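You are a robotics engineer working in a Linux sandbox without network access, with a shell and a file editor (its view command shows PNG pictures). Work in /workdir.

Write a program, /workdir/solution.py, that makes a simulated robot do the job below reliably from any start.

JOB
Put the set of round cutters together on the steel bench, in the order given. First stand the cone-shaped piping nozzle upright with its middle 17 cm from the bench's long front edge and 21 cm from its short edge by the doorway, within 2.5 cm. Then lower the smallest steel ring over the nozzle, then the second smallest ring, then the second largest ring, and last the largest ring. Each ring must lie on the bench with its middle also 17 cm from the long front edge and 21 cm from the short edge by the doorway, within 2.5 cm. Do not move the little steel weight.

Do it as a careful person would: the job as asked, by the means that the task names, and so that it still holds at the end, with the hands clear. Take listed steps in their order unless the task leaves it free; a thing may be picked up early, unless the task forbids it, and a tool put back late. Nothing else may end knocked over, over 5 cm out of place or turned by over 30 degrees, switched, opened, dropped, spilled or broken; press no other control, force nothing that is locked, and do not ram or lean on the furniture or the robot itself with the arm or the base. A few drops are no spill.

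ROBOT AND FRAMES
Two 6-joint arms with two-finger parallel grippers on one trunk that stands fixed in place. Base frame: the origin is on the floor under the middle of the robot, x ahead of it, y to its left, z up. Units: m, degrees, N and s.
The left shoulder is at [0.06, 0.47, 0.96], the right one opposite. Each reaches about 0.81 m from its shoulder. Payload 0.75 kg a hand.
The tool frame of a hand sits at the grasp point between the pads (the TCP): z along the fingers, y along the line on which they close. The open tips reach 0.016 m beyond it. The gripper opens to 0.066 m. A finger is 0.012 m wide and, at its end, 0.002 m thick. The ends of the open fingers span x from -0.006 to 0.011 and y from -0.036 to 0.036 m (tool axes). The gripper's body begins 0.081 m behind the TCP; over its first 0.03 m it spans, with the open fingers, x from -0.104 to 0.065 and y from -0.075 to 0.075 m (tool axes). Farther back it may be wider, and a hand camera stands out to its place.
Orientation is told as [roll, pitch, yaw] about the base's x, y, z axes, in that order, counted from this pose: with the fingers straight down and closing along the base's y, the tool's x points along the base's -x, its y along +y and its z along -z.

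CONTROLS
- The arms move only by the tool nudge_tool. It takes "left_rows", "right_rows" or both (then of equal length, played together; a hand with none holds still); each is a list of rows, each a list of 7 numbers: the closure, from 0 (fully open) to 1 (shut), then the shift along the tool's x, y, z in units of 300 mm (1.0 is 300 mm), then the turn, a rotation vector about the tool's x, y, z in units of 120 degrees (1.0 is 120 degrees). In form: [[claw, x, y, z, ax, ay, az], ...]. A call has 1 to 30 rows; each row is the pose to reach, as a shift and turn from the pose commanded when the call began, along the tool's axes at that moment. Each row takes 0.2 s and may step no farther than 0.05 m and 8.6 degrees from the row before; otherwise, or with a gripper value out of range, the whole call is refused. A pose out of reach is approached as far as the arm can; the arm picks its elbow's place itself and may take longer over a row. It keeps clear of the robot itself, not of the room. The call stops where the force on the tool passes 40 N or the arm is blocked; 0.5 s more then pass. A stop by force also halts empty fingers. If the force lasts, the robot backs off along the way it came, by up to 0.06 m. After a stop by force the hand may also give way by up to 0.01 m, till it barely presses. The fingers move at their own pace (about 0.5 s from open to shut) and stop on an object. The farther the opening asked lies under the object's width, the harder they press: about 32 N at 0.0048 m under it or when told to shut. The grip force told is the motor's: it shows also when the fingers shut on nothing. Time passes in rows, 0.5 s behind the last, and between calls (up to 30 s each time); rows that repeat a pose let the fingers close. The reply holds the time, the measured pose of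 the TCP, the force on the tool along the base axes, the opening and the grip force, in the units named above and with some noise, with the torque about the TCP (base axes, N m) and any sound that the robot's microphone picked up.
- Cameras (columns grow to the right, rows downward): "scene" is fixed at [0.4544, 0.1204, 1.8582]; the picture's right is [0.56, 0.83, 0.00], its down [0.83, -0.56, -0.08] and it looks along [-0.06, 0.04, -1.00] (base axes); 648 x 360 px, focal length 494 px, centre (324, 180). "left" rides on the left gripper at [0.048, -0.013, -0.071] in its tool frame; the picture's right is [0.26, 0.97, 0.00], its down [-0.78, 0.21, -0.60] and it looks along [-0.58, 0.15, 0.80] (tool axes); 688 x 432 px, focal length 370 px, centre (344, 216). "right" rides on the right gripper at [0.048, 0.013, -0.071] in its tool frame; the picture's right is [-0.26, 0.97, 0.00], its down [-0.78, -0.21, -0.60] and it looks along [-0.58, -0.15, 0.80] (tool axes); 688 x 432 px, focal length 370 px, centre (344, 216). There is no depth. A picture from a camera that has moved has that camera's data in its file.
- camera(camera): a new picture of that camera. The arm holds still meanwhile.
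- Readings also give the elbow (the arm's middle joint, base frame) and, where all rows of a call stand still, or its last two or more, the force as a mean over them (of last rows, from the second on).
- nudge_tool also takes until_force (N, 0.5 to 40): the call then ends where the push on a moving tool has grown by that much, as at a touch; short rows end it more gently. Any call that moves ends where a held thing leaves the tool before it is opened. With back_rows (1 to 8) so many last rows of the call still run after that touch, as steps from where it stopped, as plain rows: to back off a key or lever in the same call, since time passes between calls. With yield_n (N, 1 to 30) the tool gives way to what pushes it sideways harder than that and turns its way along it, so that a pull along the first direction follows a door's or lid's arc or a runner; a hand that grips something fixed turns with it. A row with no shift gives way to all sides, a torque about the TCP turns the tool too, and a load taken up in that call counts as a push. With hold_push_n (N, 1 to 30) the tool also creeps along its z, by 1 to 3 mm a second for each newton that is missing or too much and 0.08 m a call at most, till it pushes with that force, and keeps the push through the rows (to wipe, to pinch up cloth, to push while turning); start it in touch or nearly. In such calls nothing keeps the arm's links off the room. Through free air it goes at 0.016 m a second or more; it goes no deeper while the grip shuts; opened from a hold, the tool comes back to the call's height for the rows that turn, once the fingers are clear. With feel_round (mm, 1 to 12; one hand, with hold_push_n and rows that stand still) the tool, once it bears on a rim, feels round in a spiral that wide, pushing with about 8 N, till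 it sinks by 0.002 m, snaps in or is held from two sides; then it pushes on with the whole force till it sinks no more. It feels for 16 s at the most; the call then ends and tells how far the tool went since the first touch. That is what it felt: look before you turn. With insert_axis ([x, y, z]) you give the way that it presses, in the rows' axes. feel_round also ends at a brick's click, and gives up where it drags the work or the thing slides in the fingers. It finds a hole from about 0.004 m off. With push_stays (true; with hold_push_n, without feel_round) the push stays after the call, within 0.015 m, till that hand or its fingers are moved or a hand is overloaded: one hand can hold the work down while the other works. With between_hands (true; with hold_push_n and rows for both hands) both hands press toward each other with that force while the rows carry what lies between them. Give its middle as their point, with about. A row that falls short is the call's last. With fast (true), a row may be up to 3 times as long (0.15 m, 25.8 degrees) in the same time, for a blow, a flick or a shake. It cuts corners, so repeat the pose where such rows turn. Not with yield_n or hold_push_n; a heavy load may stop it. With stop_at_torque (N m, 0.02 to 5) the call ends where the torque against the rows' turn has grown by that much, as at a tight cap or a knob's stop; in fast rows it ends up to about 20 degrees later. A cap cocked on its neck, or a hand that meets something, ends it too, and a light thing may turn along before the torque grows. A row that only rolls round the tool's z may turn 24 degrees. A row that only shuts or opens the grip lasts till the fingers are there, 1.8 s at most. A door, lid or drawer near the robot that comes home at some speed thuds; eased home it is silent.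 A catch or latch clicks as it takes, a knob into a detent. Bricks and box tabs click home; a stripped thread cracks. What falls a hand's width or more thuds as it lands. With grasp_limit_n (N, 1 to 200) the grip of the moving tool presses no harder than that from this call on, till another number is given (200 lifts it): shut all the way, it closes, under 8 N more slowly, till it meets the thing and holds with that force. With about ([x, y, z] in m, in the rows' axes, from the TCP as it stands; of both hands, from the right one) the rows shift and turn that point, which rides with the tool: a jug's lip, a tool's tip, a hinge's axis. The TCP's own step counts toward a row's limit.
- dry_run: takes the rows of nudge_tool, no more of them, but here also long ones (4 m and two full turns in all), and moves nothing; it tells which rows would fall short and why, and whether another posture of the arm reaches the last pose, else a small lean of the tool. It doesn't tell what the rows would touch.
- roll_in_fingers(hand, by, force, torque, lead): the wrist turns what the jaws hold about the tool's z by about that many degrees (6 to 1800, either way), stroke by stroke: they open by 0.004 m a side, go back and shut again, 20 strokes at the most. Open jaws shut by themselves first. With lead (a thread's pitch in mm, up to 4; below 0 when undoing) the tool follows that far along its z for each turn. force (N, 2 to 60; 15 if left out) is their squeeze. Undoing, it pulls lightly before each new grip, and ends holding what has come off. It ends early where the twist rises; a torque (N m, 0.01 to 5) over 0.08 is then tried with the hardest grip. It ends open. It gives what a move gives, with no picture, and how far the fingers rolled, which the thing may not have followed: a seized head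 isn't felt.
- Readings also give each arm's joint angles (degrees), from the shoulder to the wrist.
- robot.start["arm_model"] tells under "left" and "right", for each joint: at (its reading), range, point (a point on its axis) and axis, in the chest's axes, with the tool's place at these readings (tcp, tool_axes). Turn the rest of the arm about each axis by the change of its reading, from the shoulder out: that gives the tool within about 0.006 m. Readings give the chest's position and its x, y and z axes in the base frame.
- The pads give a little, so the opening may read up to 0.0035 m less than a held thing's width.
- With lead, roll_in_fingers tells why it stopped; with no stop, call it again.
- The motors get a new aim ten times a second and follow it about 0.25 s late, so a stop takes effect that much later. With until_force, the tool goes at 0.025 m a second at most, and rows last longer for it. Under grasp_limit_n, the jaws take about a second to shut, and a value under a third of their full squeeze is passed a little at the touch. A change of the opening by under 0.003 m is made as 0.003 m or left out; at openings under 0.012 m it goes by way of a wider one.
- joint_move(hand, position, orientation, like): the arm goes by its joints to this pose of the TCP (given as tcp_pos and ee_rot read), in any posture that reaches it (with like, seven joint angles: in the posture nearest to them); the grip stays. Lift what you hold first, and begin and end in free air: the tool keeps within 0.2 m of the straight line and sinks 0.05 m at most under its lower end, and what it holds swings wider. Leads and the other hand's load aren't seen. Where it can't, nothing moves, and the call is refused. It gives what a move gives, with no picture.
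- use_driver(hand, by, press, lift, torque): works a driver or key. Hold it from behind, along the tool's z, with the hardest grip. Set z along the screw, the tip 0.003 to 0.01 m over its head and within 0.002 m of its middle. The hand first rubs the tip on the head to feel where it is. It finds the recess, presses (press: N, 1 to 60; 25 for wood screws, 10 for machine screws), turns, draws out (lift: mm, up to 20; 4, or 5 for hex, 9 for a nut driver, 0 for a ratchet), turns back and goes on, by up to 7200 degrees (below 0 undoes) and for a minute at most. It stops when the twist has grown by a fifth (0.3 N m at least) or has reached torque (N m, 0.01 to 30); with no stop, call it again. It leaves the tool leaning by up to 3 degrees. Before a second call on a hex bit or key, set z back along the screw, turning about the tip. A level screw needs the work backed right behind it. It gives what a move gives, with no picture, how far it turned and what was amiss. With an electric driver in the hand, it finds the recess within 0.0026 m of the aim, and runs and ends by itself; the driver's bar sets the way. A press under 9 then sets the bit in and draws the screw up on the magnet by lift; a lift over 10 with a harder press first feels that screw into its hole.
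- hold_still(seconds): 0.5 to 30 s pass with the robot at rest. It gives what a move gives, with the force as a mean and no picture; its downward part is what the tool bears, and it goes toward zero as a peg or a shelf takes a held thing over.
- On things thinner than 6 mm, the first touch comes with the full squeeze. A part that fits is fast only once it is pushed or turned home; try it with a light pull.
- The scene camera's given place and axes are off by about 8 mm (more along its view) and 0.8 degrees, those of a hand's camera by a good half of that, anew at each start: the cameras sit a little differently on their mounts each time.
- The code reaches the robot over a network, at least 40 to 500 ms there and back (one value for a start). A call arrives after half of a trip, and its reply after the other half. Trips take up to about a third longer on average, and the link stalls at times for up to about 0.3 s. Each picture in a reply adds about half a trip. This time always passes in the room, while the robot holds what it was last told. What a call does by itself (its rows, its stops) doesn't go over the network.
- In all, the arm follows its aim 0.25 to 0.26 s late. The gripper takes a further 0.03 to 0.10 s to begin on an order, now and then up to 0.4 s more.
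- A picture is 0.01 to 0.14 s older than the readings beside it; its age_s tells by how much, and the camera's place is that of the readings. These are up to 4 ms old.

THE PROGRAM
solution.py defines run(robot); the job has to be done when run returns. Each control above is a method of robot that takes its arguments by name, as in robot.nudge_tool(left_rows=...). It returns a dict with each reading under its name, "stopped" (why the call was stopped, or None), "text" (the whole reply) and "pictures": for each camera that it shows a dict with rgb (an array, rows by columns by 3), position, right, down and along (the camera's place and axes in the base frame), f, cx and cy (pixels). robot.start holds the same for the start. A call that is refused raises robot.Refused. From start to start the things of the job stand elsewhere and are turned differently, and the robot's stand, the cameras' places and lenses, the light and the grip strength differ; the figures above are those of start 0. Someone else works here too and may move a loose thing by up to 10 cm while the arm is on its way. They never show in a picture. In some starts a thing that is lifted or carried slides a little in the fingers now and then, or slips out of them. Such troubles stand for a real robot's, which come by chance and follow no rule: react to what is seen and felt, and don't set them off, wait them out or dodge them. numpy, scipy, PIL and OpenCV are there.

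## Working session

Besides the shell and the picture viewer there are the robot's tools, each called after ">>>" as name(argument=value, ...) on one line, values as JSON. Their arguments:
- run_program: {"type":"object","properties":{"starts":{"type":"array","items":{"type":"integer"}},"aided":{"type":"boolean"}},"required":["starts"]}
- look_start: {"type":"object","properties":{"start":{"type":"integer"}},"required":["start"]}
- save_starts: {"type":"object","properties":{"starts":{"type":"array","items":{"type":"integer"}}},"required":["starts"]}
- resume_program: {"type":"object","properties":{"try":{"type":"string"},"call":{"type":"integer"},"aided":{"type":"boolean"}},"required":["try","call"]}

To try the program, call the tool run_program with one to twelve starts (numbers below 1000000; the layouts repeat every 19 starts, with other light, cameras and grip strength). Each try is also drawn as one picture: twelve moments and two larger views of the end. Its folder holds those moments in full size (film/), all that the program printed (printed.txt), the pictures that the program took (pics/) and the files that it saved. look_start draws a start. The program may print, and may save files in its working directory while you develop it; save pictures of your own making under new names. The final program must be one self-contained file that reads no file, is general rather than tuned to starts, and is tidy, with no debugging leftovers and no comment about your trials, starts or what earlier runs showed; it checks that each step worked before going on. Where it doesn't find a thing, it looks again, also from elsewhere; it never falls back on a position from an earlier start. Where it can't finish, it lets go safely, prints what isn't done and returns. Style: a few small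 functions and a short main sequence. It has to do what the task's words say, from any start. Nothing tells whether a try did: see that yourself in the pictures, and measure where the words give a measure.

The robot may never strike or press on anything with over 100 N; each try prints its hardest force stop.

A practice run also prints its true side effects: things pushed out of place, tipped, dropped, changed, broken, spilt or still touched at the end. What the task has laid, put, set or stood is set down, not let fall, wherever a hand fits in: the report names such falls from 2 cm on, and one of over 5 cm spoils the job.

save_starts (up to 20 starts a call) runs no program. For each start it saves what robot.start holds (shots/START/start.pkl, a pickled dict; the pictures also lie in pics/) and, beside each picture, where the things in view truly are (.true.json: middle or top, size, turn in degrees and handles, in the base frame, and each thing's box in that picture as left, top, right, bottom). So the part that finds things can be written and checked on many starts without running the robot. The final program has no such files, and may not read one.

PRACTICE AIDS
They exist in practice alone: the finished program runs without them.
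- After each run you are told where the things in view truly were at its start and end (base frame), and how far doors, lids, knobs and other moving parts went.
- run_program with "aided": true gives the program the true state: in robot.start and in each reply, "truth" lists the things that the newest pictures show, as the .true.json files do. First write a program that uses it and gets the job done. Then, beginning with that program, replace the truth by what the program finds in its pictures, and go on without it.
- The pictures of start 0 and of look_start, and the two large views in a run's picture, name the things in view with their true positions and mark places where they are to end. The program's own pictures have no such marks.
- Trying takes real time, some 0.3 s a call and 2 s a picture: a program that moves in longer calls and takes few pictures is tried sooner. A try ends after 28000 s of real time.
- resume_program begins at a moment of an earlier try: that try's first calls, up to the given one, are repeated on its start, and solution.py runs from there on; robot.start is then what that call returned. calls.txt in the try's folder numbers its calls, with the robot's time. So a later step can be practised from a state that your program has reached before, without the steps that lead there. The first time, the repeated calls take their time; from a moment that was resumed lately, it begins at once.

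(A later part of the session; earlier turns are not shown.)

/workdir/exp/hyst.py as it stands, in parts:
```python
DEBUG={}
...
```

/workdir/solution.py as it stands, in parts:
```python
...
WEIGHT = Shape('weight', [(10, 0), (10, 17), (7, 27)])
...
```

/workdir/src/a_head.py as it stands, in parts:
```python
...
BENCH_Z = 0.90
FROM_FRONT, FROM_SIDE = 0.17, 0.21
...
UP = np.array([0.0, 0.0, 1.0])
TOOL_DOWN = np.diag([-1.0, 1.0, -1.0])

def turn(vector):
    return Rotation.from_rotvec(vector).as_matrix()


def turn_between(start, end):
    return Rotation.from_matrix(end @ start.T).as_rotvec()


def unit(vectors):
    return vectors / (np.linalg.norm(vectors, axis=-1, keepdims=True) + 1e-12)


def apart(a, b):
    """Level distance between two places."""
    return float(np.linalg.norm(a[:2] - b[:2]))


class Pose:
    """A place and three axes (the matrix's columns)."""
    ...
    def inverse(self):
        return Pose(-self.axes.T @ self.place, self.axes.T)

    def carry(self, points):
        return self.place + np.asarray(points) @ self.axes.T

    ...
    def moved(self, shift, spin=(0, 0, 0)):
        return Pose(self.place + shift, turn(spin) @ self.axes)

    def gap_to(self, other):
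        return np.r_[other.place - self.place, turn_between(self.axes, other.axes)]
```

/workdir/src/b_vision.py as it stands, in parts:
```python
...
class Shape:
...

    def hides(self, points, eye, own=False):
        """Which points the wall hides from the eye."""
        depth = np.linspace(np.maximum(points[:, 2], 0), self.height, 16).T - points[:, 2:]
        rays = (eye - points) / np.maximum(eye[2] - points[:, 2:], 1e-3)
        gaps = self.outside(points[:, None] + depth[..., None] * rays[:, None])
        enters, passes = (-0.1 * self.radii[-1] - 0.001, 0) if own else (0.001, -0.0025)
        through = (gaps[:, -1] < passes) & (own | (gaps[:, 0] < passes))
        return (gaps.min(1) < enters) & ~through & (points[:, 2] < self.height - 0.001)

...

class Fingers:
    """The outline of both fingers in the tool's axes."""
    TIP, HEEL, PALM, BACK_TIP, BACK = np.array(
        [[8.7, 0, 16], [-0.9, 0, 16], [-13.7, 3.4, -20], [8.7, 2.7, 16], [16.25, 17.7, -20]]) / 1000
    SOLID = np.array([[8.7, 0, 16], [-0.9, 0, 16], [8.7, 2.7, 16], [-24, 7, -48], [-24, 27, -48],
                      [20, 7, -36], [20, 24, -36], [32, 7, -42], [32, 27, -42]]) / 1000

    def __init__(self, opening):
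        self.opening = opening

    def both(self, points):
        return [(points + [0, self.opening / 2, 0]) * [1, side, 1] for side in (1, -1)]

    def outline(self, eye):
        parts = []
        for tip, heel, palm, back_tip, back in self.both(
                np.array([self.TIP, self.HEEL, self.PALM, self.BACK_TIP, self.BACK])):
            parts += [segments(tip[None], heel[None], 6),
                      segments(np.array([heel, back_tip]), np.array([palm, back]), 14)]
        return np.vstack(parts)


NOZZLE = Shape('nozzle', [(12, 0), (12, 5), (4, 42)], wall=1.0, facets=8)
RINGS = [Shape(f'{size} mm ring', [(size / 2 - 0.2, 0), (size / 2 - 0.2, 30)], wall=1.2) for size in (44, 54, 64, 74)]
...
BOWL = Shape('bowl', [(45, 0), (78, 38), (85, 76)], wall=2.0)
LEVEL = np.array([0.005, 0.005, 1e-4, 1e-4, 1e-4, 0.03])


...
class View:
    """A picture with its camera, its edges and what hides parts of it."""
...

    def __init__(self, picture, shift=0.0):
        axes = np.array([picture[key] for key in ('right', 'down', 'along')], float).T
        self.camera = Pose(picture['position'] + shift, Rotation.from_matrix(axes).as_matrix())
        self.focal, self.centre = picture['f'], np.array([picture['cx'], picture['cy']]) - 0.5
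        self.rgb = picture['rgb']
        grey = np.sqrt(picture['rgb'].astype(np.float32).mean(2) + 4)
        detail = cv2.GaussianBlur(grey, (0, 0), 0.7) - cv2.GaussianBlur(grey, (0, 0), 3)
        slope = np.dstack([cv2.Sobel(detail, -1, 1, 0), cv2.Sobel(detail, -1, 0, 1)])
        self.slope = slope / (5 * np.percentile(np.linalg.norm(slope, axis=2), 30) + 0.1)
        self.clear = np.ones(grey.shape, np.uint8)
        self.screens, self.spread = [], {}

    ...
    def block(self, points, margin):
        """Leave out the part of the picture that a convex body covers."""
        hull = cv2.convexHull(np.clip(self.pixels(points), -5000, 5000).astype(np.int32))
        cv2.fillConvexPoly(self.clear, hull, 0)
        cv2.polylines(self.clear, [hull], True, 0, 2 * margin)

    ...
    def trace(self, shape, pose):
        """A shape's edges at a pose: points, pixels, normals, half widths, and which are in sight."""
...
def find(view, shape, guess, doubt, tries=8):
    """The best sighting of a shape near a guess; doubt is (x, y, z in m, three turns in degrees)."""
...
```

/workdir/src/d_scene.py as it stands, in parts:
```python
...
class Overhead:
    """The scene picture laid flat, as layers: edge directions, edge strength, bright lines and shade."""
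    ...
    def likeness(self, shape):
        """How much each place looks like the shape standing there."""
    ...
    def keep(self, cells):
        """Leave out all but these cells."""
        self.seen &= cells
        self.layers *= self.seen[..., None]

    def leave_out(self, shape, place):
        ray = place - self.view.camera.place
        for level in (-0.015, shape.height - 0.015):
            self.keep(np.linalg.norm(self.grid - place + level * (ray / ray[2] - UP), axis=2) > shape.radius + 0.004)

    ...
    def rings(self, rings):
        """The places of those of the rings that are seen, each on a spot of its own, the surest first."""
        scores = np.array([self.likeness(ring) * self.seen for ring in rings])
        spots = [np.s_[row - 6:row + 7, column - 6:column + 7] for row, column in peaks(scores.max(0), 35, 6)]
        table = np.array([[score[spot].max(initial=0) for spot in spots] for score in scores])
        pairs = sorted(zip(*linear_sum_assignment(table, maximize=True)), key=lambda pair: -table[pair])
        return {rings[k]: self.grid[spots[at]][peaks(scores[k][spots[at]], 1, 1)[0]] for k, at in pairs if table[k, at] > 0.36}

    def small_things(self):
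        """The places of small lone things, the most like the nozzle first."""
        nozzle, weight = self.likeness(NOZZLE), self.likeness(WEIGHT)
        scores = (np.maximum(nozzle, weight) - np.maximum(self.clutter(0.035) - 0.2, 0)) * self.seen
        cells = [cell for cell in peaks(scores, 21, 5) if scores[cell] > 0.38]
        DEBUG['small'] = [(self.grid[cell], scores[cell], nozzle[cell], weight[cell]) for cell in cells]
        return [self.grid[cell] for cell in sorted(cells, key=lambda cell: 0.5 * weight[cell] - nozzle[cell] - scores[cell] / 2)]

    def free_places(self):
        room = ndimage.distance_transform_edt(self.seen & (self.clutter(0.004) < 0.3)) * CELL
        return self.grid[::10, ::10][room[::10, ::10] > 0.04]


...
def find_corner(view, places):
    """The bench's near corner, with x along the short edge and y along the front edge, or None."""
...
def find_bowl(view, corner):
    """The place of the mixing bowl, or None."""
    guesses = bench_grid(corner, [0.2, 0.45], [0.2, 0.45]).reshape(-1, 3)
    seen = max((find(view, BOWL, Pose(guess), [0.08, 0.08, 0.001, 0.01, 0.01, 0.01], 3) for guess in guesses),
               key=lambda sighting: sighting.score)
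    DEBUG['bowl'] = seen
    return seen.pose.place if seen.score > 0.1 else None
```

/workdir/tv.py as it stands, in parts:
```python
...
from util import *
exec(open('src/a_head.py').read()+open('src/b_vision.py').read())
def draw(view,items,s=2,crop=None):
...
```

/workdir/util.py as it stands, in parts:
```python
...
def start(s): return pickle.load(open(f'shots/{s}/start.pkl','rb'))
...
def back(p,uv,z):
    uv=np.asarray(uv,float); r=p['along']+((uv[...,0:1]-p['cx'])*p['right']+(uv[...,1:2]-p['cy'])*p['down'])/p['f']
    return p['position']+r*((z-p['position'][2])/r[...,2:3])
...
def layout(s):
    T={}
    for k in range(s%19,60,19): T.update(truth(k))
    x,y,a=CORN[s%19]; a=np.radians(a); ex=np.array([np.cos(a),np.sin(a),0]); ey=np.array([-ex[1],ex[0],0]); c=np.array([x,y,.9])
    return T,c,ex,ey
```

```bash
cd /workdir; mkdir -p old; cp -r src old/src1
python - <<'EOF'
import re
p='src/a_head.py'; s=open(p).read()
s=s.replace('''def turn(vector):''','''class Trouble(Exception):
    """A step did not go as it should."""


def turn(vector):''',1)
s=s.replace('''def unit(vectors):''','''def righting(axes):
    """The least turn that stands these axes upright."""
    return np.cross(axes[:, 2], UP) / np.sinc(np.arccos(np.clip(axes[2, 2], -0.99, 1)) / np.pi)


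def box(xs, ys, zs):
    """The corners of a box that is given in mm."""
    return np.array([[x, y, z] for x in xs for y in ys for z in zs]) / 1000


def unit(vectors):''',1)
open(p,'w').write(s)

p='src/b_vision.py'; s=open(p).read()
s=s.replace('''class Fingers:''','''class Group:
    """Shapes that stand together, each at its pose in the group's axes."""

    def __init__(self, parts):
        self.parts = parts

    def outline(self, eye):
        rows = []
        for shape, at in self.parts:
            edges = shape.outline(at.local(eye))
            edges[:, :3], edges[:, 3:6] = at.carry(edges[:, :3]), edges[:, 3:6] @ at.axes.T
            for other, there in self.parts:
                if other is not shape:
                    edges = edges[~other.hides(there.local(edges[:, :3]), there.local(eye))]
            rows.append(edges)
        return np.vstack(rows)


class Fingers:''',1)
s=s.replace('''    def __init__(self, opening):''','''    BOXES = [box((-3, 10), (0, 6), (8, 16)), box((-7, 12), (0, 11), (-3, 8)), box((-14, 16), (0, 18), (-20, -3)),
             box((-24, 24), (3, 27), (-40, -20)), box((-24, 32), (7, 27), (-72, -40))]

    def __init__(self, opening):''',1).replace('''-42]]) / 1000

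    BOXES''','''-42]]) / 1000
    BOXES''')
s=s.replace("LEVEL = np.array([0.005, 0.005, 1e-4, 1e-4, 1e-4, 0.03])\n","ORDER = [NOZZLE] + RINGS\n")
s=s.replace('''    def hides(self, points, eye, own=False):''','''    def skin(self, place):
        """Points on the thing as it stands at a place."""
        angles = np.linspace(0, 2 * np.pi, 24, endpoint=False)
        loop = np.c_[np.cos(angles), np.sin(angles), 0 * angles]
        return np.vstack([place + loop * np.interp(z, self.levels, self.radii) + UP * z for z in (0.7 * self.height, self.height)])

    def hides(self, points, eye, own=False):''',1)
s=s.replace('''    def __init__(self, picture, shift=0.0):
        axes = np.array([picture[key] for key in ('right', 'down', 'along')], float).T
        self.camera = Pose(picture['position'] + shift, Rotation.from_matrix(axes).as_matrix())
''','''    def __init__(self, picture, correction=Pose(np.zeros(3))):
        axes = np.array([picture[key] for key in ('right', 'down', 'along')], float).T
        self.camera = correction @ Pose(picture['position'], Rotation.from_matrix(axes).as_matrix())
''')
open(p,'w').write(s)

p='src/d_scene.py'; s=open(p).read()
s=re.sub(r" *DEBUG\[.*\n","",s)
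s=s.replace('''    def small_things(self):''','''    def nearest(self, shape, place):
        """Where the shape most likely stands, close to a place."""
        scores = self.likeness(shape) - (np.linalg.norm(self.grid - place, axis=2) / 0.08) ** 2
        return self.grid[np.unravel_index(scores.argmax(), scores.shape)]

    def small_things(self):''')
s+='''

class Survey:
    """What lies where on the bench, given the things that have been put together."""

    def __init__(self, view, corner, placed):
        top = Overhead(view)
        top.keep((corner.local(top.grid)[..., :2] > 0.008).all(2))
        self.goal = corner.carry([FROM_FRONT, FROM_SIDE, 0])
        self.nest = top.nearest(placed[-1], self.goal) if placed else self.goal
        self.things = [(shape, self.nest) for shape in placed]
        bowl = find_bowl(view, corner)
        self.things += [] if bowl is None else [(BOWL, bowl)]
        for shape, place in self.things:
            top.leave_out(shape, place)
        self.rings = top.rings([ring for ring in RINGS if ring not in placed])
        for ring, place in self.rings.items():
            top.leave_out(ring, place)
        self.small = top.small_things()
        self.things += list(self.rings.items()) + [(NOZZLE, place) for place in self.small]
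        self.free = [place for place in top.free_places() if 0.08 < apart(place, self.goal) < 0.22]

    def places_of(self, shape):
        """Where a shape may be, the likeliest place first."""
        return self.small if shape is NOZZLE else [self.rings[shape]] if shape in self.rings else []

    def obstacles(self, *but):
        """Points on all things, but those at the given places."""
        skins = [shape.skin(place) for shape, place in self.things if all(apart(place, spot) > 0.015 for spot in but)]
        return np.vstack(skins + [np.zeros((1, 3))])
'''
s=s.replace('''        scores = np.array([self.likeness(ring) * self.seen for ring in rings])''','''        if not rings:
            return {}
        scores = np.array([self.likeness(ring) * self.seen for ring in rings])''')
s=s.replace("return self.grid[::10, ::10][room[::10, ::10] > 0.04]","return self.grid[::15, ::15][room[::15, ::15] > 0.045]")
open(p,'w').write(s)
EOF
cat > src/c_arm.py <<'EOF'


# ---------------------------------------------------------------- the arms

def upright(yaw, tilt):
    """Tool axes with the fingers leaning outward by tilt toward the heading yaw (degrees)."""
    return Rotation.from_euler('xyz', [0, -tilt, yaw], degrees=True).as_matrix() @ TOOL_DOWN


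def between(start, end, pace):
    """Poses from start to end, at most pace and a few degrees apart."""
    gap = start.gap_to(end)
    count = int(np.ceil(max(np.linalg.norm(gap[:3]) / pace, np.linalg.norm(gap[3:]) / (2.8 * pace), 1e-6)))
    return [start.moved(gap[:3] * share, gap[3:] * share) for share in np.arange(1, count + 1) / count]


def aloft(pose):
    """The pose drawn back along the fingers till it is above all that stands on the bench."""
    return pose @ Pose([0, 0, max(0, BENCH_Z + 0.125 - pose.place[2]) / pose.axes[2, 2]])


class Arm:
    """One arm: its model, its readings, and moves that allow for its soft joints."""
    UPPER, FORE, HAND, SPAN = 0.306, 0.300, 0.200, 0.066
    BODY = [box((-22, 22), (-76, 76), (-96, -72)), box((40, 62), (-26, 26), (-92, -71)),
            box((-113, -20), (-24, 24), (-135, -92)), box((-35, 40), (-40, 40), (-200, -96))]
    # Degrees that a joint rests beyond its command after rising and after falling: at no reach, and more per metre.
    RISEN = np.array([[-0.08, -0.3, 0.0, -0.15, -0.1, -0.1], [0, 1.4, 0, 0, 0, 0]])
    FALLEN = np.array([[0.12, 0.15, 0.55, 0.1, 0.25, 0.1], [0, 4.5, 0, 0, 0, 0]])

    def __init__(self, robot, side):
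        self.robot, self.side, self.reading = robot, side, robot.start
        model = robot.start['arm_model'][side]
        chest = Pose(robot.start['chest position'], np.array(robot.start['chest axes']).T)
        self.used = [index for index, axis in enumerate(model['axis']) if any(axis)]
        self.zero = np.array(model['at'])[self.used]
        self.axes = unit(np.array(model['axis'])[self.used] @ chest.axes.T)
        self.pivots = chest.carry(np.array(model['point'])[self.used])
        self.home = chest @ Pose(model['tcp'], Rotation.from_matrix(np.array(model['tool_axes']).T).as_matrix())
        self.shoulder = self.pivots[1]
        self.claw, self.aim = 0.0, None
        # What the pictures tell of the readings' errors: the hand's twist, the camera's seat, the offset from the scene picture.
        self.twist, self.seat, self.offset = Pose(np.zeros(3)), Pose(np.zeros(3)), np.zeros(3)

    def read(self, name):
        return np.array(self.reading[f'{self.side}_{name}'], float)

    @property
    def told(self):
        """The tool's pose as the motors tell it."""
        return Pose(self.read('tcp_pos'), Rotation.from_euler('xyz', self.read('ee_rot'), degrees=True).as_matrix() @ TOOL_DOWN)

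    @property
    def tool(self):
        return self.told @ self.twist

    @property
    def joints(self):
        return self.solve(self.told, self.read('joint angles')[self.used])

    def chain(self, joints):
        """The tool's pose at these joint angles, the joints' places, and the tool's motion per degree of each."""
        link, places, axes = Pose(np.zeros(3)), [], []
        for angle, axis, pivot in zip(np.radians(joints - self.zero), self.axes, self.pivots):
            places.append(link.carry(pivot))
            axes.append(link.axes @ axis)
            spin = turn(axis * angle)
            link = link @ Pose(pivot - spin @ pivot, spin)
        tool = link @ self.home
        return tool, np.array(places), np.radians(np.c_[np.cross(axes, tool.place - places), axes].T)

    def solve(self, pose, joints):
        """Joint angles for a pose, near the given ones."""
        for _ in range(30):
            tool, _, rates = self.chain(joints)
            step = np.linalg.solve(rates.T @ rates + 1e-9 * np.eye(6), rates.T @ tool.gap_to(pose))
            joints = joints + step / max(1, np.abs(step).max() / 12)
            if np.abs(step).max() < 2e-3:
                return joints
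        raise Trouble(f'the {self.side} arm cannot reach that far')

    def ease(self, pose):
        """How far within the arm's stretch and its wrist's bend a pose lies; below 0 it is out of reach."""
        wrist = pose.place - self.HAND * pose.axes[:, 2] - self.shoulder
        far = np.linalg.norm(wrist)
        droop = np.arccos(min(1, (far ** 2 + self.FORE ** 2 - self.UPPER ** 2) / (2 * far * self.FORE)))
        slope = np.arcsin(wrist[2] / far) - droop
        forearm = np.r_[np.cos(slope) * unit(wrist[:2]), np.sin(slope)]
        bend = np.degrees(np.arccos(forearm @ pose.axes[:, 2]))
        return min((0.595 - far) / 0.05, (far - 0.2) / 0.05, (118 - bend) / 15, (bend - 15) / 15)

    def heading(self, place):
        return np.degrees(np.arctan2(*(place - self.shoulder)[1::-1]))

    def send(self, aims):
        """Command a row for each pose."""
        rows = [[self.claw, *(self.aim.local(aim.place) / 0.3).tolist(),
                 *(np.degrees(turn_between(self.aim.axes, aim.axes) @ self.aim.axes) / 120).tolist()] for aim in aims]
        self.reading = self.robot.nudge_tool(**{f'{self.side}_rows': rows})
        self.aim = self.told if self.reading['stopped'] else aims[-1]
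        if self.reading['stopped']:
            raise Trouble(f'the {self.side} arm stopped: {self.reading["stopped"]}')

    def move(self, *poses, pace=0.025):
        """Go straight from pose to pose, leading each joint by what friction holds it back."""
        here, joints, aims = self.told, self.joints, [self.aim]
        lag = joints - self.solve(self.aim, joints)
        for pose in poses:
            for here in between(here, pose @ self.twist.inverse(), pace):
                wanted, reach = self.solve(here, joints), np.array([1, apart(here.place, self.shoulder)])
                risen, fallen = reach @ self.RISEN, reach @ self.FALLEN
                driven = np.abs(wanted - joints) > [0.04, 0.12, 0.06, 0.06, 0.06, 0.1]
                lag[driven] = np.where(wanted > joints, lag.clip(risen - 0.7, risen), lag.clip(fallen, fallen + 0.7))[driven]
                joints[driven] = wanted[driven]
                aims += between(aims[-1], self.chain(joints - lag)[0], 0.048)
            aims += aims[-1:] * 2
        for first in range(1, len(aims), 30):
            self.send(aims[first:first + 30])

    def settle(self, pose, within=0.0015, pace=0.015):
        """Go to a pose and correct till the tool is there."""
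        for _ in range(4):
            self.move(pose, pace=pace)
            miss = np.linalg.norm((pose.place - self.tool.place) * [1, 1, 0.6])
            if miss < within:
                return
        if miss > within + 0.002:
            raise Trouble(f'something is in the way of the {self.side} hand')

    def travel(self, pose):
        """Go to a pose, passing high over the bench."""
        self.move(aloft(self.tool), aloft(pose), pose, pace=0.04)

    def park(self):
        """Go to the side of the robot, clear of the bench and of the scene camera's view."""
        place = self.shoulder * [1, 0.96, 1] + [0.18, 0, 0.13]
        pose = Pose(place, upright(self.heading(place), 0))
        if self.aim is None:
            self.reading = self.robot.joint_move(hand=self.side, position=place.tolist(), orientation=[0, 0, self.heading(place)])
            self.aim = self.told if self.reading['stopped'] else pose
        if np.linalg.norm(self.tool.place - place) > 0.04:
            self.travel(pose)

    def grip(self, opening):
        """Open or shut the fingers on the spot; tells the opening that they came to."""
        self.claw = float(np.clip(1 - opening / self.SPAN, 0, 1))
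        self.send([self.aim] * 4)
        return float(self.read('opening'))

    def links(self):
        """Convex bodies that cover the arm."""
        _, places, _ = self.chain(self.joints)
        cube = box((-45, 45), (-45, 45), (-45, 45))
        limbs = [np.vstack([cube + places[a], cube + places[b]]) for a, b in ((0, 2), (2, 4))]
        return limbs + [self.tool.carry(part) for part in self.BODY + Fingers(self.read('opening')).both(Fingers.SOLID)]

    def calibrate(self, picture):
        """Find how the hand's camera sits, from the open fingers in its picture."""
        seen = find(View(picture), Fingers(self.SPAN), self.told, [0.004, 0.004, 0.005, 0.01, 0.01, 0.01])
        self.seat = seen.pose.inverse() @ self.told

    def look(self):
        """A new picture from the hand, with the fingers left out."""
        view = View(self.robot.camera(camera=self.side)['pictures'][self.side], self.tool @ self.seat @ self.told.inverse())
        for finger in Fingers(self.read('opening')).both(Fingers.SOLID):
            view.block(self.tool.carry(finger), 4)
        return view

    def level_by(self, pose):
        """Correct the hand's twist by a thing that stands level; tells that thing's corrected pose."""
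        in_hand = self.tool.inverse() @ pose
        twist = self.told.inverse() @ self.tool.moved(0, righting(pose.axes))
        if twist.axes.trace() > 1 + 2 * np.cos(np.radians(11)):
            self.twist = twist
        return self.tool @ in_hand
EOF
cat > src/e_plan.py <<'EOF'


# ---------------------------------------------------------------- planning

def is_wide(shape):
    """Rings too wide for the hand are pinched by their wall."""
    return 2 * shape.radius > Arm.SPAN - 0.006


def gape(shape):
    """How far the fingers open to take a shape."""
    return 0.028 if is_wide(shape) else min(Arm.SPAN, 2 * shape.radius + 0.018)


def hold_of(shape, tilt, side):
    """The pose of a gripped thing in the tool's axes."""
    axes = upright(0, tilt)
    tips = [0, side * (shape.radius - shape.wall / 2), shape.height - 0.009] if is_wide(shape) else 0.016 * UP
    return Pose(tips - axes @ [0.0055, 0, 0.016], axes).inverse()


def holding(hold, place, axes):
    """The tool pose, near these axes, that has a held thing upright at a place."""
    axes = turn(np.clip(righting(axes @ hold.axes), -0.2, 0.2)) @ axes
    return Pose(place - axes @ hold.place, axes)


def hover(place, axes):
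    """A tool pose from which the hand's camera sees a thing well."""
    return Pose(place + 0.02 * UP, axes) @ Pose([0.012, 0, -0.09])


def clearance(tool, opening, points):
    """How near the hand comes to any of the points, or its body to the bench."""
    parts = np.array(Arm.BODY + sum((Fingers(opening).both(part) for part in Fingers.BOXES), []))
    local = tool.local(points)[:, None]
    gaps = np.maximum(np.maximum(parts.min(1) - local, local - parts.max(1)), 0)
    return min(np.linalg.norm(gaps, axis=2).min(), tool.carry(parts[:len(Arm.BODY)])[..., 2].min() - BENCH_Z - 0.008)


def strain(arm, shape, place, tilt, side, swing, obstacles):
    """How awkward it is to hold a shape at a place in this way."""
    axes = upright(arm.heading(place) + swing, tilt)
    pose = holding(hold_of(shape, tilt, side), place, axes)
    ease = min(arm.ease(each.moved(arm.offset)) for each in (pose.moved(0.05 * UP), aloft(pose), aloft(hover(place, axes))))
    if ease < 0:
        return np.inf
    room = min(clearance(pose, gape(shape), obstacles), clearance(hover(place, axes), Arm.SPAN, obstacles) - 0.012)
    return 6 * max(0, 1 - ease) ** 2 + 12 * max(0, 1 - room / 0.016) ** 2 + (tilt / 40) ** 2 + (swing / 90) ** 2


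def stances(arms, shape, place, obstacles):
    """For each arm, tilt and side: the least strain at a place, and the swing of the hand that gives it."""
    return {(arm, tilt, side): min((strain(arm, shape, place, tilt, side, swing, obstacles), swing) for swing in range(-75, 76, 15))
            for arm in arms for tilt in range(0, 56, 5) for side in ((1, -1) if is_wide(shape) else (0,))}


class Plan:
    """The easiest way to carry a shape between two places in one grip."""

    def __init__(self, shape, start, taking, end, putting):
        self.shape, self.start, self.end = shape, start, end
        way = min(taking, key=lambda way: taking[way][0] + putting[way][0])
        self.arm, tilt, side = way
        self.strain, self.hold = taking[way][0] + putting[way][0], hold_of(shape, tilt, side)
        self.taking = upright(self.arm.heading(start) + taking[way][1], tilt)
        self.putting = upright(self.arm.heading(end) + putting[way][1], tilt)


def plan_move(arms, survey, shape, start, aside=False):
    """A plan that takes a thing to the nest, or to a free place if it is to go aside or has to change grips there."""
    taking = stances(arms, shape, start, survey.obstacles(start))
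    putting = stances(arms, shape, survey.nest, survey.obstacles(start, survey.nest))
    direct = Plan(shape, start, taking, survey.nest, putting)
    choices = [] if aside else [(direct.strain, direct)]
    for spot in survey.free if aside or direct.strain > 6 else []:
        there = stances(arms, shape, spot, survey.obstacles(start))
        first = Plan(shape, start, taking, spot, there)
        choices.append((first.strain + Plan(shape, spot, there, survey.nest, putting).strain + 2, first))
    cost, plan = min(choices, key=lambda choice: choice[0], default=(np.inf, None))
    if cost == np.inf:
        raise Trouble(f'the {shape.name} is out of reach')
    return plan
EOF
cat > tp.py <<'EOF'
import sys,time,glob,types
from util import *
exec(''.join(open(f).read() for f in sorted(glob.glob('src/[a-e]_*.py'))))
class Rb: pass
def one(s):
    rb=Rb(); rb.start=start(s); arms=[Arm(rb,h) for h in('left','right')]
    T,c,ex,ey=layout(s); P=lambda k:np.r_[T[k]['centre'][:2],.9]
    pl={NOZZLE:P('star piping nozzle'),**{r:P('r'+r.name[:2]) for r in RINGS}}
    ex_=[(BOWL,c+ex*(np.array(P('r64')-c)@ex+.16)+ey*.39)]+([(NOZZLE,P('test weight'))] if 'test weight' in T else [])
    S=Survey.__new__(Survey); S.goal=S.nest=c+.17*ex+.21*ey; out=f'{s:2d} '; t=time.time()
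    for shp in ORDER:
        for k in range(2):
            S.things=list(pl.items())+ex_
            S.free=[p for p in (c+ex*x+ey*y for x in np.arange(.055,.4,.03) for y in np.arange(.055,.45,.03)) if .08<apart(p,S.goal)<.22 and all(apart(p,q)>sh.radius+.05 for sh,q in S.things)]
            p=plan_move(arms,S,shp,pl[shp]); 
            def d(place,axes,obs):
                pose=holding(p.hold,place,axes); sw=(np.degrees(np.arctan2(-axes[1,0],-axes[0,0]))-p.arm.heading(place))
                return '%+.0f e%.1f c%.0f'%(sw,p.arm.ease(pose.moved(.05*UP)),1000*clearance(pose,gape(shp),obs))
            out+='| %s %s t%.0f %.1f [%s][%s]%s '%(shp.name[:2],p.arm.side[0],np.degrees(np.arccos(-p.taking[2,2])),p.strain,d(p.start,p.taking,S.obstacles(p.start)),d(p.end,p.putting,S.obstacles(p.start,p.end)),'' if p.end is S.nest else ' STAGE')
            pl[shp]=p.end
            if p.end is S.nest: break
    return out+'%.0fs'%(time.time()-t)
if __name__=='__main__':
    from multiprocessing import Pool
    with Pool(2) as p:
        for o in p.imap(one,[int(a) for a in sys.argv[1:]] or range(19)): print(o,flush=True)
EOF
export OMP_NUM_THREADS=1 OPENBLAS_NUM_THREADS=1; time python tp.py
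```

```text
 0 | no l t10 0.1 [-0 e1.3 c83][+0 e1.3 c15] | 44 l t35 1.8 [+0 e0.9 c25][-30 e2.2 c17] | 54 l t15 0.6 [-30 e1.4 c14][+0 e1.6 c44] | 64 l t25 0.9 [+15 e0.9 c23][+0 e2.3 c68] | 74 l t15 0.3 [+15 e1.1 c54][+0 e1.5 c82] 2s
 1 | no l t10 0.1 [-0 e2.0 c74][+0 e1.3 c20] | 44 l t20 0.5 [-0 e1.0 c20][-15 e1.9 c16] | 54 l t10 0.2 [-0 e2.6 c38][-30 e1.2 c18] | 64 l t15 0.4 [-15 e0.9 c15][+0 e1.6 c82] | 74 l t10 0.1 [-0 e1.0 c69][+0 e1.2 c89] 3s
 2 | no l t40 4.3 [+0 e0.7 c38][+15 e0.5 c16] | 44 r t40 2.9 [-15 e0.6 c20][+15 e1.4 c16] | 54 r t20 0.5 [+0 e1.6 c26][+0 e1.1 c49] | 64 r t20 0.5 [+0 e2.7 c49][+0 e1.0 c75] | 74 r t20 0.5 [+0 e2.7 c75][+0 e1.0 c75] 3s
 3 | no l t0 0.0 [-0 e1.6 c82][+0 e1.4 c17] | 44 l t15 0.5 [-30 e1.1 c16][+30 e2.4 c18] | 54 l t5 0.1 [+30 e2.1 c17][+0 e1.8 c42] | 64 l t15 0.3 [+15 e1.0 c35][+0 e2.4 c82] | 74 l t10 0.1 [-0 e1.3 c77][+0 e2.1 c89] 3s
 4 | no l t50 3.8 [-15 e0.9 c21][-30 e0.7 c15] | 44 r t40 2.5 [-15 e0.8 c22][-45 e1.7 c16] | 54 r t20 0.5 [+0 e2.0 c24][+0 e1.1 c54] | 64 r t20 0.5 [+0 e2.6 c48][+0 e1.0 c75] | 74 r t15 0.5 [+0 e3.1 c82][+15 e0.8 c82] 3s
 5 | no l t50 5.9 [+0 e0.3 c21][-15 e1.1 c21] STAGE | no r t40 3.6 [+0 e0.5 c17][+15 e0.8 c15] | 44 r t55 9.5 [+15 e0.3 c11][+30 e1.4 c12] STAGE | 44 r t35 2.9 [+0 e1.4 c18][+0 e0.5 c15] | 54 r t35 3.9 [+45 e1.1 c12][+0 e0.5 c19] | 64 r t40 2.1 [+0 e1.2 c17][-15 e0.9 c35] | 74 r t40 2.1 [-15 e1.3 c43][+15 e0.9 c43] 16s
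 6 | no l t50 4.9 [-15 e0.7 c21][-30 e0.9 c12] | 44 r t40 2.4 [-15 e1.5 c16][-30 e0.8 c15] | 54 r t30 4.2 [-0 e1.7 c10][-0 e0.5 c36] | 64 r t35 1.6 [+0 e1.4 c47][-15 e0.9 c49] | 74 r t35 1.6 [-0 e1.4 c52][+15 e1.0 c52] 2s
 7 | no l t15 0.3 [+0 e1.1 c24][+0 e1.7 c23] | 44 l t20 0.7 [+0 e0.8 c32][-15 e2.0 c18] | 54 l t10 0.1 [-0 e2.0 c16][+0 e1.4 c40] | 64 l t25 0.8 [+15 e1.0 c23][-0 e2.4 c68] | 74 l t15 0.3 [+0 e1.1 c48][+0 e1.7 c82] 3s
 8 | no l t10 0.1 [+0 e2.7 c82][-0 e1.3 c20] | 44 l t20 0.6 [+0 e1.0 c51][-30 e1.8 c17] | 54 l t10 0.5 [-15 e3.2 c24][-45 e1.1 c21] | 64 l t15 0.3 [+15 e1.2 c24][+0 e1.6 c52] | 74 l t10 0.1 [+0 e2.0 c59][-0 e1.2 c89] 3s
 9 | no r t20 0.5 [+0 e1.0 c25][+0 e2.6 c26] | 44 r t25 0.8 [+0 e1.0 c17][+0 e2.1 c22] | 54 r t0 0.0 [+0 e2.0 c35][+0 e2.1 c40] | 64 r t0 0.0 [+0 e2.8 c34][+0 e2.1 c66] | 74 r t0 0.0 [+0 e2.8 c100][+0 e2.0 c100] 3s
10 | no l t25 1.1 [+0 e1.8 c63][-45 e0.9 c18] | 44 l t40 3.5 [-15 e0.6 c15][-45 e1.7 c19] | 54 l t20 2.5 [-45 e0.5 c14][+0 e1.1 c67] | 64 l t40 2.7 [+15 e0.7 c17][+0 e1.2 c43] | 74 l t30 1.2 [+15 e1.0 c54][-0 e1.8 c60] 2s
11 | no l t30 1.2 [+0 e1.9 c55][+0 e0.9 c24] | 44 l t40 2.4 [+0 e0.9 c38][+0 e1.5 c13] | 54 l t30 1.3 [+0 e2.0 c32][-15 e0.8 c17] | 64 l t35 2.0 [+30 e1.0 c13][+0 e1.2 c52] | 74 l t30 1.2 [+0 e1.5 c60][+15 e1.0 c60] 3s
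12 | no l t10 0.2 [+0 e1.1 c60][+15 e1.2 c20] | 44 l t30 1.5 [+0 e0.8 c45][+45 e2.1 c21] | 54 l t10 0.2 [+15 e2.0 c17][+0 e1.3 c52] | 64 l t30 1.1 [-0 e1.0 c29][+0 e2.0 c60] | 74 l t15 0.3 [+15 e1.0 c55][+0 e1.6 c82] 3s
13 | no r t10 0.1 [+0 e1.2 c45][+0 e3.3 c28] | 44 r t0 0.0 [+0 e1.4 c46][+0 e2.6 c31] | 54 r t0 0.0 [+0 e2.7 c34][+0 e2.6 c45] | 64 r t0 0.0 [+0 e2.9 c42][+0 e2.5 c68] | 74 r t0 0.0 [+0 e2.9 c100][+0 e2.5 c100] 3s
14 | no l t55 12.2 [+15 e0.3 c12][-45 e0.5 c9] | 44 r t55 12.4 [-30 e0.6 c12][+60 e0.2 c9] | 54 r t35 1.6 [+0 e1.8 c16][-0 e0.9 c25] | 64 r t35 1.6 [+0 e1.4 c49][-15 e0.9 c52] | 74 r t35 1.6 [+0 e1.4 c52][+15 e1.0 c52] 23s
15 | no l t0 0.0 [+0 e2.9 c74][+0 e1.6 c21] | 44 l t10 0.2 [-0 e1.1 c46][-15 e2.2 c21] | 54 l t5 0.1 [+0 e1.1 c23][-0 e1.9 c74] | 64 l t25 1.0 [+15 e0.8 c36][-0 e2.3 c68] | 74 l t25 0.8 [+0 e1.0 c52][-0 e2.3 c68] 3s
16 | no l t20 0.6 [+0 e2.3 c70][+0 e0.9 c19] | 44 l t30 1.3 [+0 e0.9 c38][-30 e1.3 c18] | 54 l t25 0.9 [+0 e2.1 c29][-30 e1.0 c16] | 64 l t20 0.8 [+30 e1.0 c14][+15 e1.0 c75] | 74 l t20 0.5 [-0 e2.0 c63][+15 e1.0 c75] 3s
17 | no l t20 0.5 [-0 e2.5 c70][+0 e1.1 c21] | 44 l t30 1.2 [+0 e1.1 c20][-15 e1.8 c17] | 54 l t20 0.7 [-0 e2.7 c26][-30 e0.9 c17] | 64 l t25 1.0 [+45 e1.1 c21][+0 e1.4 c68] | 74 l t20 0.5 [+0 e1.5 c74][+0 e1.0 c75] 2s
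18 | no l t20 0.6 [+0 e1.4 c57][+0 e0.9 c41] | 44 l t35 1.6 [-0 e0.9 c39][+0 e1.8 c23] | 54 l t20 0.6 [+0 e2.5 c25][+0 e0.9 c40] | 64 l t30 1.1 [-0 e1.0 c21][+0 e1.6 c60] | 74 l t20 0.5 [-0 e1.3 c73][+15 e1.0 c75] 3s
real	0m49.132s
user	1m22.587s
sys	0m0.262s
```

```bash
cd /workdir; cat > src/f_job.py <<'EOF'


# ---------------------------------------------------------------- handling

# How far off a guess may be: metres along x, y and z, and degrees about x and y.
ROUGH, CLOSE, HELD = [0.016, 0.016, 0.009, 3, 3], [0.003, 0.003, 0.003, 1.5, 1.5], [0.003, 0.003, 0.003, 3, 3]
CARRY = 0.04


def sight(view, shape, guess, doubt):
    """The pose of a shape near a guess, or None if the picture does not show it there."""
    seen = find(view, shape, guess, [*doubt, 20 if shape is NOZZLE else 0.01])
    return seen.pose if seen.support > (0.38 if shape is NOZZLE else 0.42) and seen.share > 0.15 else None


def inspect(arm, shape, place, axes):
    """Hover by a place from the survey and find the shape there, from two sides if need be."""
    for shift in ([0, 0, 0], [0.01, 0.025, -0.025]):
        arm.travel(hover(place + arm.offset, axes) @ Pose(shift))
        view = arm.look()
        pose = sight(view, shape, Pose(place + arm.offset), ROUGH)
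        if pose and (shape is not NOZZLE or not is_weight(view, pose)):
            return view, pose
    return None, None


def is_weight(view, pose):
    nozzle, weight = (find(view, shape, pose, [0.004, 0.004, 0.004, 1, 1, 5]) for shape in (NOZZLE, WEIGHT))
    return weight.support > nozzle.support


def read_nest(arm, placed, place, axes):
    """Look at the things that were put together; tells their group, its pose, and those that are not there."""
    view, outer = inspect(arm, placed[-1], place, axes)
    if outer is None:
        return None, None, placed[-1:]
    found = {}
    for shape in placed[::-1]:
        pose = sight(view, shape, view.screens[-1][1], [0.003, 0.003, 0.0005, 0.1, 0.1]) if found else outer
        if pose:
            found[shape] = outer.inverse() @ pose
            view.screens.append((shape, pose))
    outer = arm.level_by(outer)
    arm.offset = outer.place - place
    return Group(list(found.items())), outer, [shape for shape in placed if shape not in found]


class Carry:
    """One thing on its way in one hand."""

    def __init__(self, plan):
        self.plan, self.arm, self.shape, self.hold = plan, plan.arm, plan.shape, plan.hold
        self.origin = None

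    @property
    def pose(self):
        return self.arm.tool @ self.hold

    def at(self, place, height, axes):
        return holding(self.hold, place + height * UP, axes)

    def take(self, pose):
        """Grip the thing that was seen at a pose, and lift it."""
        arm, axes = self.arm, self.plan.taking
        arm.grip(gape(self.shape))
        arm.settle(self.at(pose.place, 0, axes) @ Pose([0, 0, -0.03]), within=0.003)
        pose = sight(arm.look(), self.shape, pose, CLOSE)
        if pose is None:
            raise Trouble(f'the {self.shape.name} is no longer where it was')
        pose = arm.level_by(pose)
        arm.offset = pose.place - self.plan.start
        arm.settle(self.at(pose.place, 0, axes))
        self.origin = pose.place
        arm.grip(0)
        self.hold = arm.tool.inverse() @ pose
        arm.move(self.at(pose.place, CARRY, axes), pace=0.015)
        self.check()

    def check(self):
        """See how the thing sits in the fingers; tells the picture."""
        view = self.arm.look()
        pose = sight(view, self.shape, self.pose, HELD)
        if pose is None:
            raise Trouble(f'the {self.shape.name} is not seen in the hand')
        self.hold = self.arm.tool.inverse() @ pose
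        view.screens.append((self.shape, pose))
        return view

    def set_down(self, place, axes):
        """Carry the thing to a place and stand it on the bench."""
        self.arm.move(self.at(place, CARRY, axes))
        self.check()
        self.arm.settle(self.at(place, 0.01, axes), within=0.002)
        self.touch_down(place, axes)

    def touch_down(self, place, axes):
        for _ in range(8):
            level = self.pose.place[2]
            self.arm.move(self.at(place, level - place[2] - 0.005, axes), pace=0.005)
            if level - self.pose.place[2] < 0.002:
                return
        raise Trouble(f'the {self.shape.name} finds no support')

    def lower_over(self, group, nest):
        """Carry a ring over the nozzle's tip, centre it on the nest, and lower it."""
        arm, axes, inner = self.arm, self.plan.putting, group.parts[0][0]
        short = nest.place + 0.06 * unit(self.origin - nest.place)
        arm.move(self.at(short, CARRY, axes))
        self.check()
        arm.settle(self.at(short, NOZZLE.height + 0.012, axes), within=0.003)
        arm.settle(self.at(nest.place, NOZZLE.height + 0.012, axes), within=0.002)
        for _ in range(5):
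            nest = sight(self.check(), group, nest, CLOSE)
            if nest is None:
                raise Trouble('the nest is not seen under the ring')
            top = nest.carry([0, 0, inner.height])
            middle = top - inner.height * UP
            if apart(self.pose.place, top) < 0.0012 and self.pose.place[2] - top[2] < 0.01:
                break
            arm.settle(self.at(middle, inner.height + 0.006, axes), within=0.0009)
        arm.settle(self.at(middle, 0.012, axes), within=0.002, pace=0.006)
        if not is_wide(self.shape):
            self.touch_down(middle, axes)

    def let_go(self):
        self.arm.grip(0.014 if is_wide(self.shape) and self.pose.place[2] > self.origin[2] + 0.006 else gape(self.shape))
        self.arm.move(self.arm.tool @ Pose([0, 0, -0.04]), pace=0.015)
        self.arm.grip(Arm.SPAN)


# ---------------------------------------------------------------- the job

class Job:
    def __init__(self, robot):
        self.robot, self.corner, self.placed = robot, None, []
        self.arms = [Arm(robot, side) for side in ('left', 'right')]
        self.misses, self.slack = [], 0.008
        for arm in self.arms:
            arm.calibrate(robot.start['pictures'][arm.side])

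    def survey(self):
        """Park the arms and look at the bench from above."""
        for arm in self.arms:
            arm.park()
        view = View(self.robot.camera(camera='scene')['pictures']['scene'])
        for link in self.arms[0].links() + self.arms[1].links():
            view.block(link, 2)
        if self.corner is None:
            self.corner = find_corner(view, np.array(list(Overhead(view).rings(RINGS).values())))
        return Survey(view, self.corner, self.placed)

    def check_nest(self, arm, place, axes):
        """See that all that was placed still lies together; tells the group and its pose."""
        group, pose, missing = read_nest(arm, self.placed, place, axes)
        if missing:
            del self.placed[self.placed.index(missing[0]):]
            raise Trouble(f'the {missing[0].name} is not in the nest')
        return group, pose

    def step(self):
        """Do the next thing that is to do; tells whether the job is done."""
        survey = self.survey()
        if self.placed == [NOZZLE] and apart(survey.nest, survey.goal) > self.slack:
            self.placed, self.slack = [], self.slack + 0.002
            raise Trouble('the nozzle stands off its place')
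        if self.placed == ORDER:
            self.check_nest(self.last.arm, survey.nest, self.last.putting)
            return True
        shape = ORDER[len(self.placed)]
        places = sorted(survey.places_of(shape), key=lambda place: sum(apart(place, miss) < 0.015 for miss in self.misses))
        if not places:
            raise Trouble(f'the {shape.name} is not seen')
        plan = self.last = plan_move(self.arms, survey, shape, places[0])
        nests = plan.end is survey.nest
        nest = self.check_nest(plan.arm, survey.nest, plan.putting) if nests and self.placed else None
        _, pose = inspect(plan.arm, shape, plan.start, plan.taking)
        if pose is None:
            self.misses.append(plan.start)
            raise Trouble(f'the {shape.name} is not where it seemed to be')
        carry = Carry(plan)
        try:
            carry.take(plan.arm.level_by(pose))
            if nest:
                carry.lower_over(*nest)
            else:
                carry.set_down(plan.end + plan.arm.offset, plan.putting)
        finally:
            if carry.origin is not None:
                carry.let_go()
        self.placed += [shape] * nests
        return False


def run(robot):
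    job = Job(robot)
    for _ in range(10):
        try:
            if job.step():
                break
        except Trouble as trouble:
            print(f'Trouble: {trouble}.')
    for arm in job.arms:
        arm.park()
    print('Placed:', [shape.name for shape in job.placed])
EOF
cat > exp/debug.py <<'EOF'


# ---- development only
import pickle, time, sys
np.set_printoptions(precision=1,suppress=True,linewidth=200)
_S=dict(n=0,log=[],t=time.time(),truth={})
_find,_send,_move,_look,_run,_survey,_plan=find,Arm.send,Arm.move,Arm.look,run,Job.survey,plan_move
def _nm(s): return getattr(s,'name',type(s).__name__)
def find(view,shape,guess,doubt,tries=8):
    r=_find(view,shape,guess,doubt,tries)
    if hasattr(view,'n'):
        g=guess.gap_to(r.pose)
        print(f'   pic{view.n} {_nm(shape)} sup {r.support:.2f} share {r.share:.2f} d',g[:3]*1000,np.degrees(g[3:]),'by',sys._getframe(2).f_code.co_name)
        P=lambda p:(p.place,p.axes)
        _S['log'][view.n]['fits'].append(dict(shape=[(_nm(s),P(a)) for s,a in shape.parts] if isinstance(shape,Group) else _nm(shape),guess=P(guess),doubt=doubt,pose=P(r.pose),support=r.support,screens=[(_nm(s),P(a)) for s,a in view.screens],by=sys._getframe(2).f_code.co_name))
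    return r
def _note(reading):
    for o in reading.get('truth') or []:
        _S['truth']['r%d'%round(max(o['size'][:2])*1000) if o['name']=='pastry ring' else o['name']]=o
def look(self):
    v=_look(self); v.n=len(_S['log']); _S['n']+=1
    _S['log'].append(dict(rgb=cv2.imencode('.png',v.rgb)[1],camera=(v.camera.place,v.camera.axes),f=v.focal,centre=v.centre,tool=(self.tool.place,self.tool.axes),opening=float(self.read('opening')),side=self.side,fits=[],truth=self.reading.get('truth'),call=_S['n']))
    return v
def send(self,aims):
    _S['n']+=1
    try: _send(self,aims)
    except Trouble: print('   STOP',self.reading['text'][:400]); raise
    _note(self.reading)
def move(self,*poses,**k):
    _move(self,*poses,**k); g=poses[-1].gap_to(self.tool); R=turn(UP*np.radians(self.heading(poses[-1].place)))
    f=sys._getframe(1); by=f.f_code.co_name+('<'+f.f_back.f_code.co_name if f.f_code.co_name in('settle','travel') else '')
    print(f" #{_S['n']} {self.side[0]} {by} z{(poses[-1].place[2]-BENCH_Z)*1000:.0f} err",g[:3]@R*1000,'F',(self.read('wrist_force')@R).round(),'o%.1f'%(self.read('opening')*1000))
def _surv(self):
    _S['n']+=1; s=_survey(self)
    print('SURVEY goal',s.goal[:2]*1000,'nest off',(s.nest-s.goal)[:2]*1000,{r.name[:2]:(p[:2]*1000).round().astype(int).tolist() for r,p in s.rings.items()},[(p[:2]*1000).round().astype(int).tolist() for p in s.small],'t',int(time.time()-_S['t']))
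    return s
def plan_move(*a,**k):
    p=_plan(*a,**k); print('PLAN',p.shape.name,p.arm.side,'tilt %.0f strain %.1f'%(np.degrees(np.arccos(-p.taking[2,2])),p.strain),p.start[:2]*1000,p.end[:2]*1000,'offset',p.arm.offset*1000,'twist',np.degrees(turn_between(np.eye(3),p.arm.twist.axes))); return p
Arm.send,Arm.move,Arm.look,Job.survey=send,move,look,_surv
def run(robot):
    _S['n']=2
    try: _run(robot)
    finally:
        pickle.dump(_S['log'],open('data.pkl','wb')); print('real',int(time.time()-_S['t']))
EOF
cat > mk.sh <<'EOF'
#!/bin/sh
cd /workdir
if [ "$1" = final ]; then cat src/[a-g]_*.py > solution.py; else cat src/[a-g]_*.py exp/debug.py $1 > solution.py; fi
python -m py_compile solution.py && python -c "import runpy; runpy.run_path('solution.py')" && echo built
EOF
chmod +x mk.sh; ./mk.sh
```

```text
built
```

>>> run_program(starts=[0])

```text
start 0: the program ran to its end; ended at 275 s after 131 calls; force stops 0; side effects: none; picture: runs/014_start0/film.png
truly, at the start (base frame, m): star piping nozzle middle [0.546, 0.296, 0.921], turned -176.0 degrees; main bench top [1.039, 0.403, 0.9], turned -45.0 degrees; pastry ring middle [0.654, 0.233, 0.915], turned 44.0 degrees; pastry ring middle [0.431, 0.106, 0.915], turned -43.0 degrees; pastry ring middle [0.494, 0.052, 0.915], turned 42.0 degrees; pastry ring middle [0.398, 0.033, 0.915], turned -45.0 degrees; bench scraper middle [0.604, 0.005, 0.911], turned -55.0 degrees; test weight middle [0.67, 0.32, 0.913], turned -45.0 degrees
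truly, at the end (base frame, m): star piping nozzle middle [0.49, 0.167, 0.921], turned 169.0 degrees; pastry ring middle [0.489, 0.166, 0.915], turned -35.0 degrees; pastry ring middle [0.489, 0.165, 0.915], turned 5.0 degrees; pastry ring middle [0.497, 0.157, 0.936], turned 35.0 degrees; pastry ring middle [0.398, 0.033, 0.915], turned -45.0 degrees
166.6] nest off [5.6 1.4] {'74': [400, 32], '64': [496, 52]} [[670, 324]] t 615
PLAN 64 mm ring left tilt 25 strain 0.9 [496.  52.] [490. 168.] offset [-3.1  1.2  4.8] twist [-0.4  3.2  0.1]
 #105 l travel<inspect z101 err [1.2 1.1 1. ] F [2. 0. 8.] o66.0
   pic24 54 mm ring sup 0.65 share 1.00 d [-3.2 -2.1 -2.1] [ 1.4  3.7 -0. ] by inspect
   pic24 44 mm ring sup 0.70 share 0.61 d [-2.7  1.7  0.4] [-0. -0.  0.] by read_nest
   pic24 nozzle sup 0.50 share 0.55 d [0.7 1.1 0. ] [-0.   0.  -4.6] by read_nest
 #107 l travel<inspect z102 err [-1.   2.   4.2] F [ 3. -2.  6.] o66.0
   pic25 64 mm ring sup 0.66 share 0.93 d [-5.2  0.7 -2.8] [-0.9 -0.7  0. ] by inspect
 #110 l settle<take z67 err [-1.  -0.4 -4.2] F [-22.  -0.  -2.] o28.1
   pic26 64 mm ring sup 0.71 share 0.71 d [ 1.6  0.8 -0.7] [0.  0.5 0. ] by take
 #112 l settle<take z39 err [-0.6 -1.5  1.2] F [-21.   0.  -1.] o28.1
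 #113 l settle<take z39 err [-1.5  0.7 -0.7] F [-23.   1.  -3.] o28.1
 #114 l settle<take z39 err [2.6 0.3 0.5] F [-3. -0.  4.] o28.1
 #115 l settle<take z39 err [-1.4  0.4 -1.4] F [25. -1. -0.] o28.1
 #117 l take z78 err [-3.1 -0.1 -4.8] F [ -0.  -1. -10.] o3.7
   pic27 64 mm ring sup 0.70 share 0.52 d [-2.   3.9  1.6] [-1.8  0.4 -0. ] by check
 #119 l lower_over z79 err [-1.6 -1.2 -1.4] F [26. -1.  3.] o3.7
   pic28 64 mm ring sup 0.68 share 0.52 d [ 0.1 -0.2  0.2] [-0.1  0.   0. ] by check
 #121 l settle<lower_over z93 err [-1.8  0.  -2.4] F [-2. -0. -9.] o3.7
 #122 l settle<lower_over z95 err [ 0.7  1.2 -0.4] F [23. -1.  2.] o3.5
   pic29 64 mm ring sup 0.66 share 0.51 d [0.  0.3 0.4] [ 0.3 -0.1 -0. ] by check
   pic29 Group sup 0.00 share 0.00 d [0. 0. 0.] [0. 0. 0.] by lower_over
 #125 l let_go z132 err [-0.4  1.3 -2.3] F [ 2. -1. -9.] o13.6
Trouble: the nest is not seen under the ring.
 #128 l travel<park z190 err [-0.8 -4.   3.8] F [11. -2.  7.] o65.8
SURVEY goal [484.4 166.6] nest off [ 3.6 -2.6] {'74': [400, 32]} [[670, 324], [504, 134], [522, 158]] t 738
Trouble: the 64 mm ring is not seen.
SURVEY goal [484.4 166.6] nest off [ 5.6 -0.6] {'74': [400, 32]} [[670, 324], [504, 134], [522, 158]] t 753
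Trouble: the 64 mm ring is not seen.
SURVEY goal [484.4 166.6] nest off [ 3.6 -2.6] {'74': [400, 32]} [[670, 324], [504, 134], [522, 158]] t 766
Trouble: the 64 mm ring is not seen.
SURVEY goal [484.4 166.6] nest off [ 3.6 -2.6] {'74': [400, 32]} [[670, 322], [504, 134], [522, 158]] t 782
Trouble: the 64 mm ring is not seen.
Placed: ['nozzle', '44 mm ring', '54 mm ring']
real 782
```

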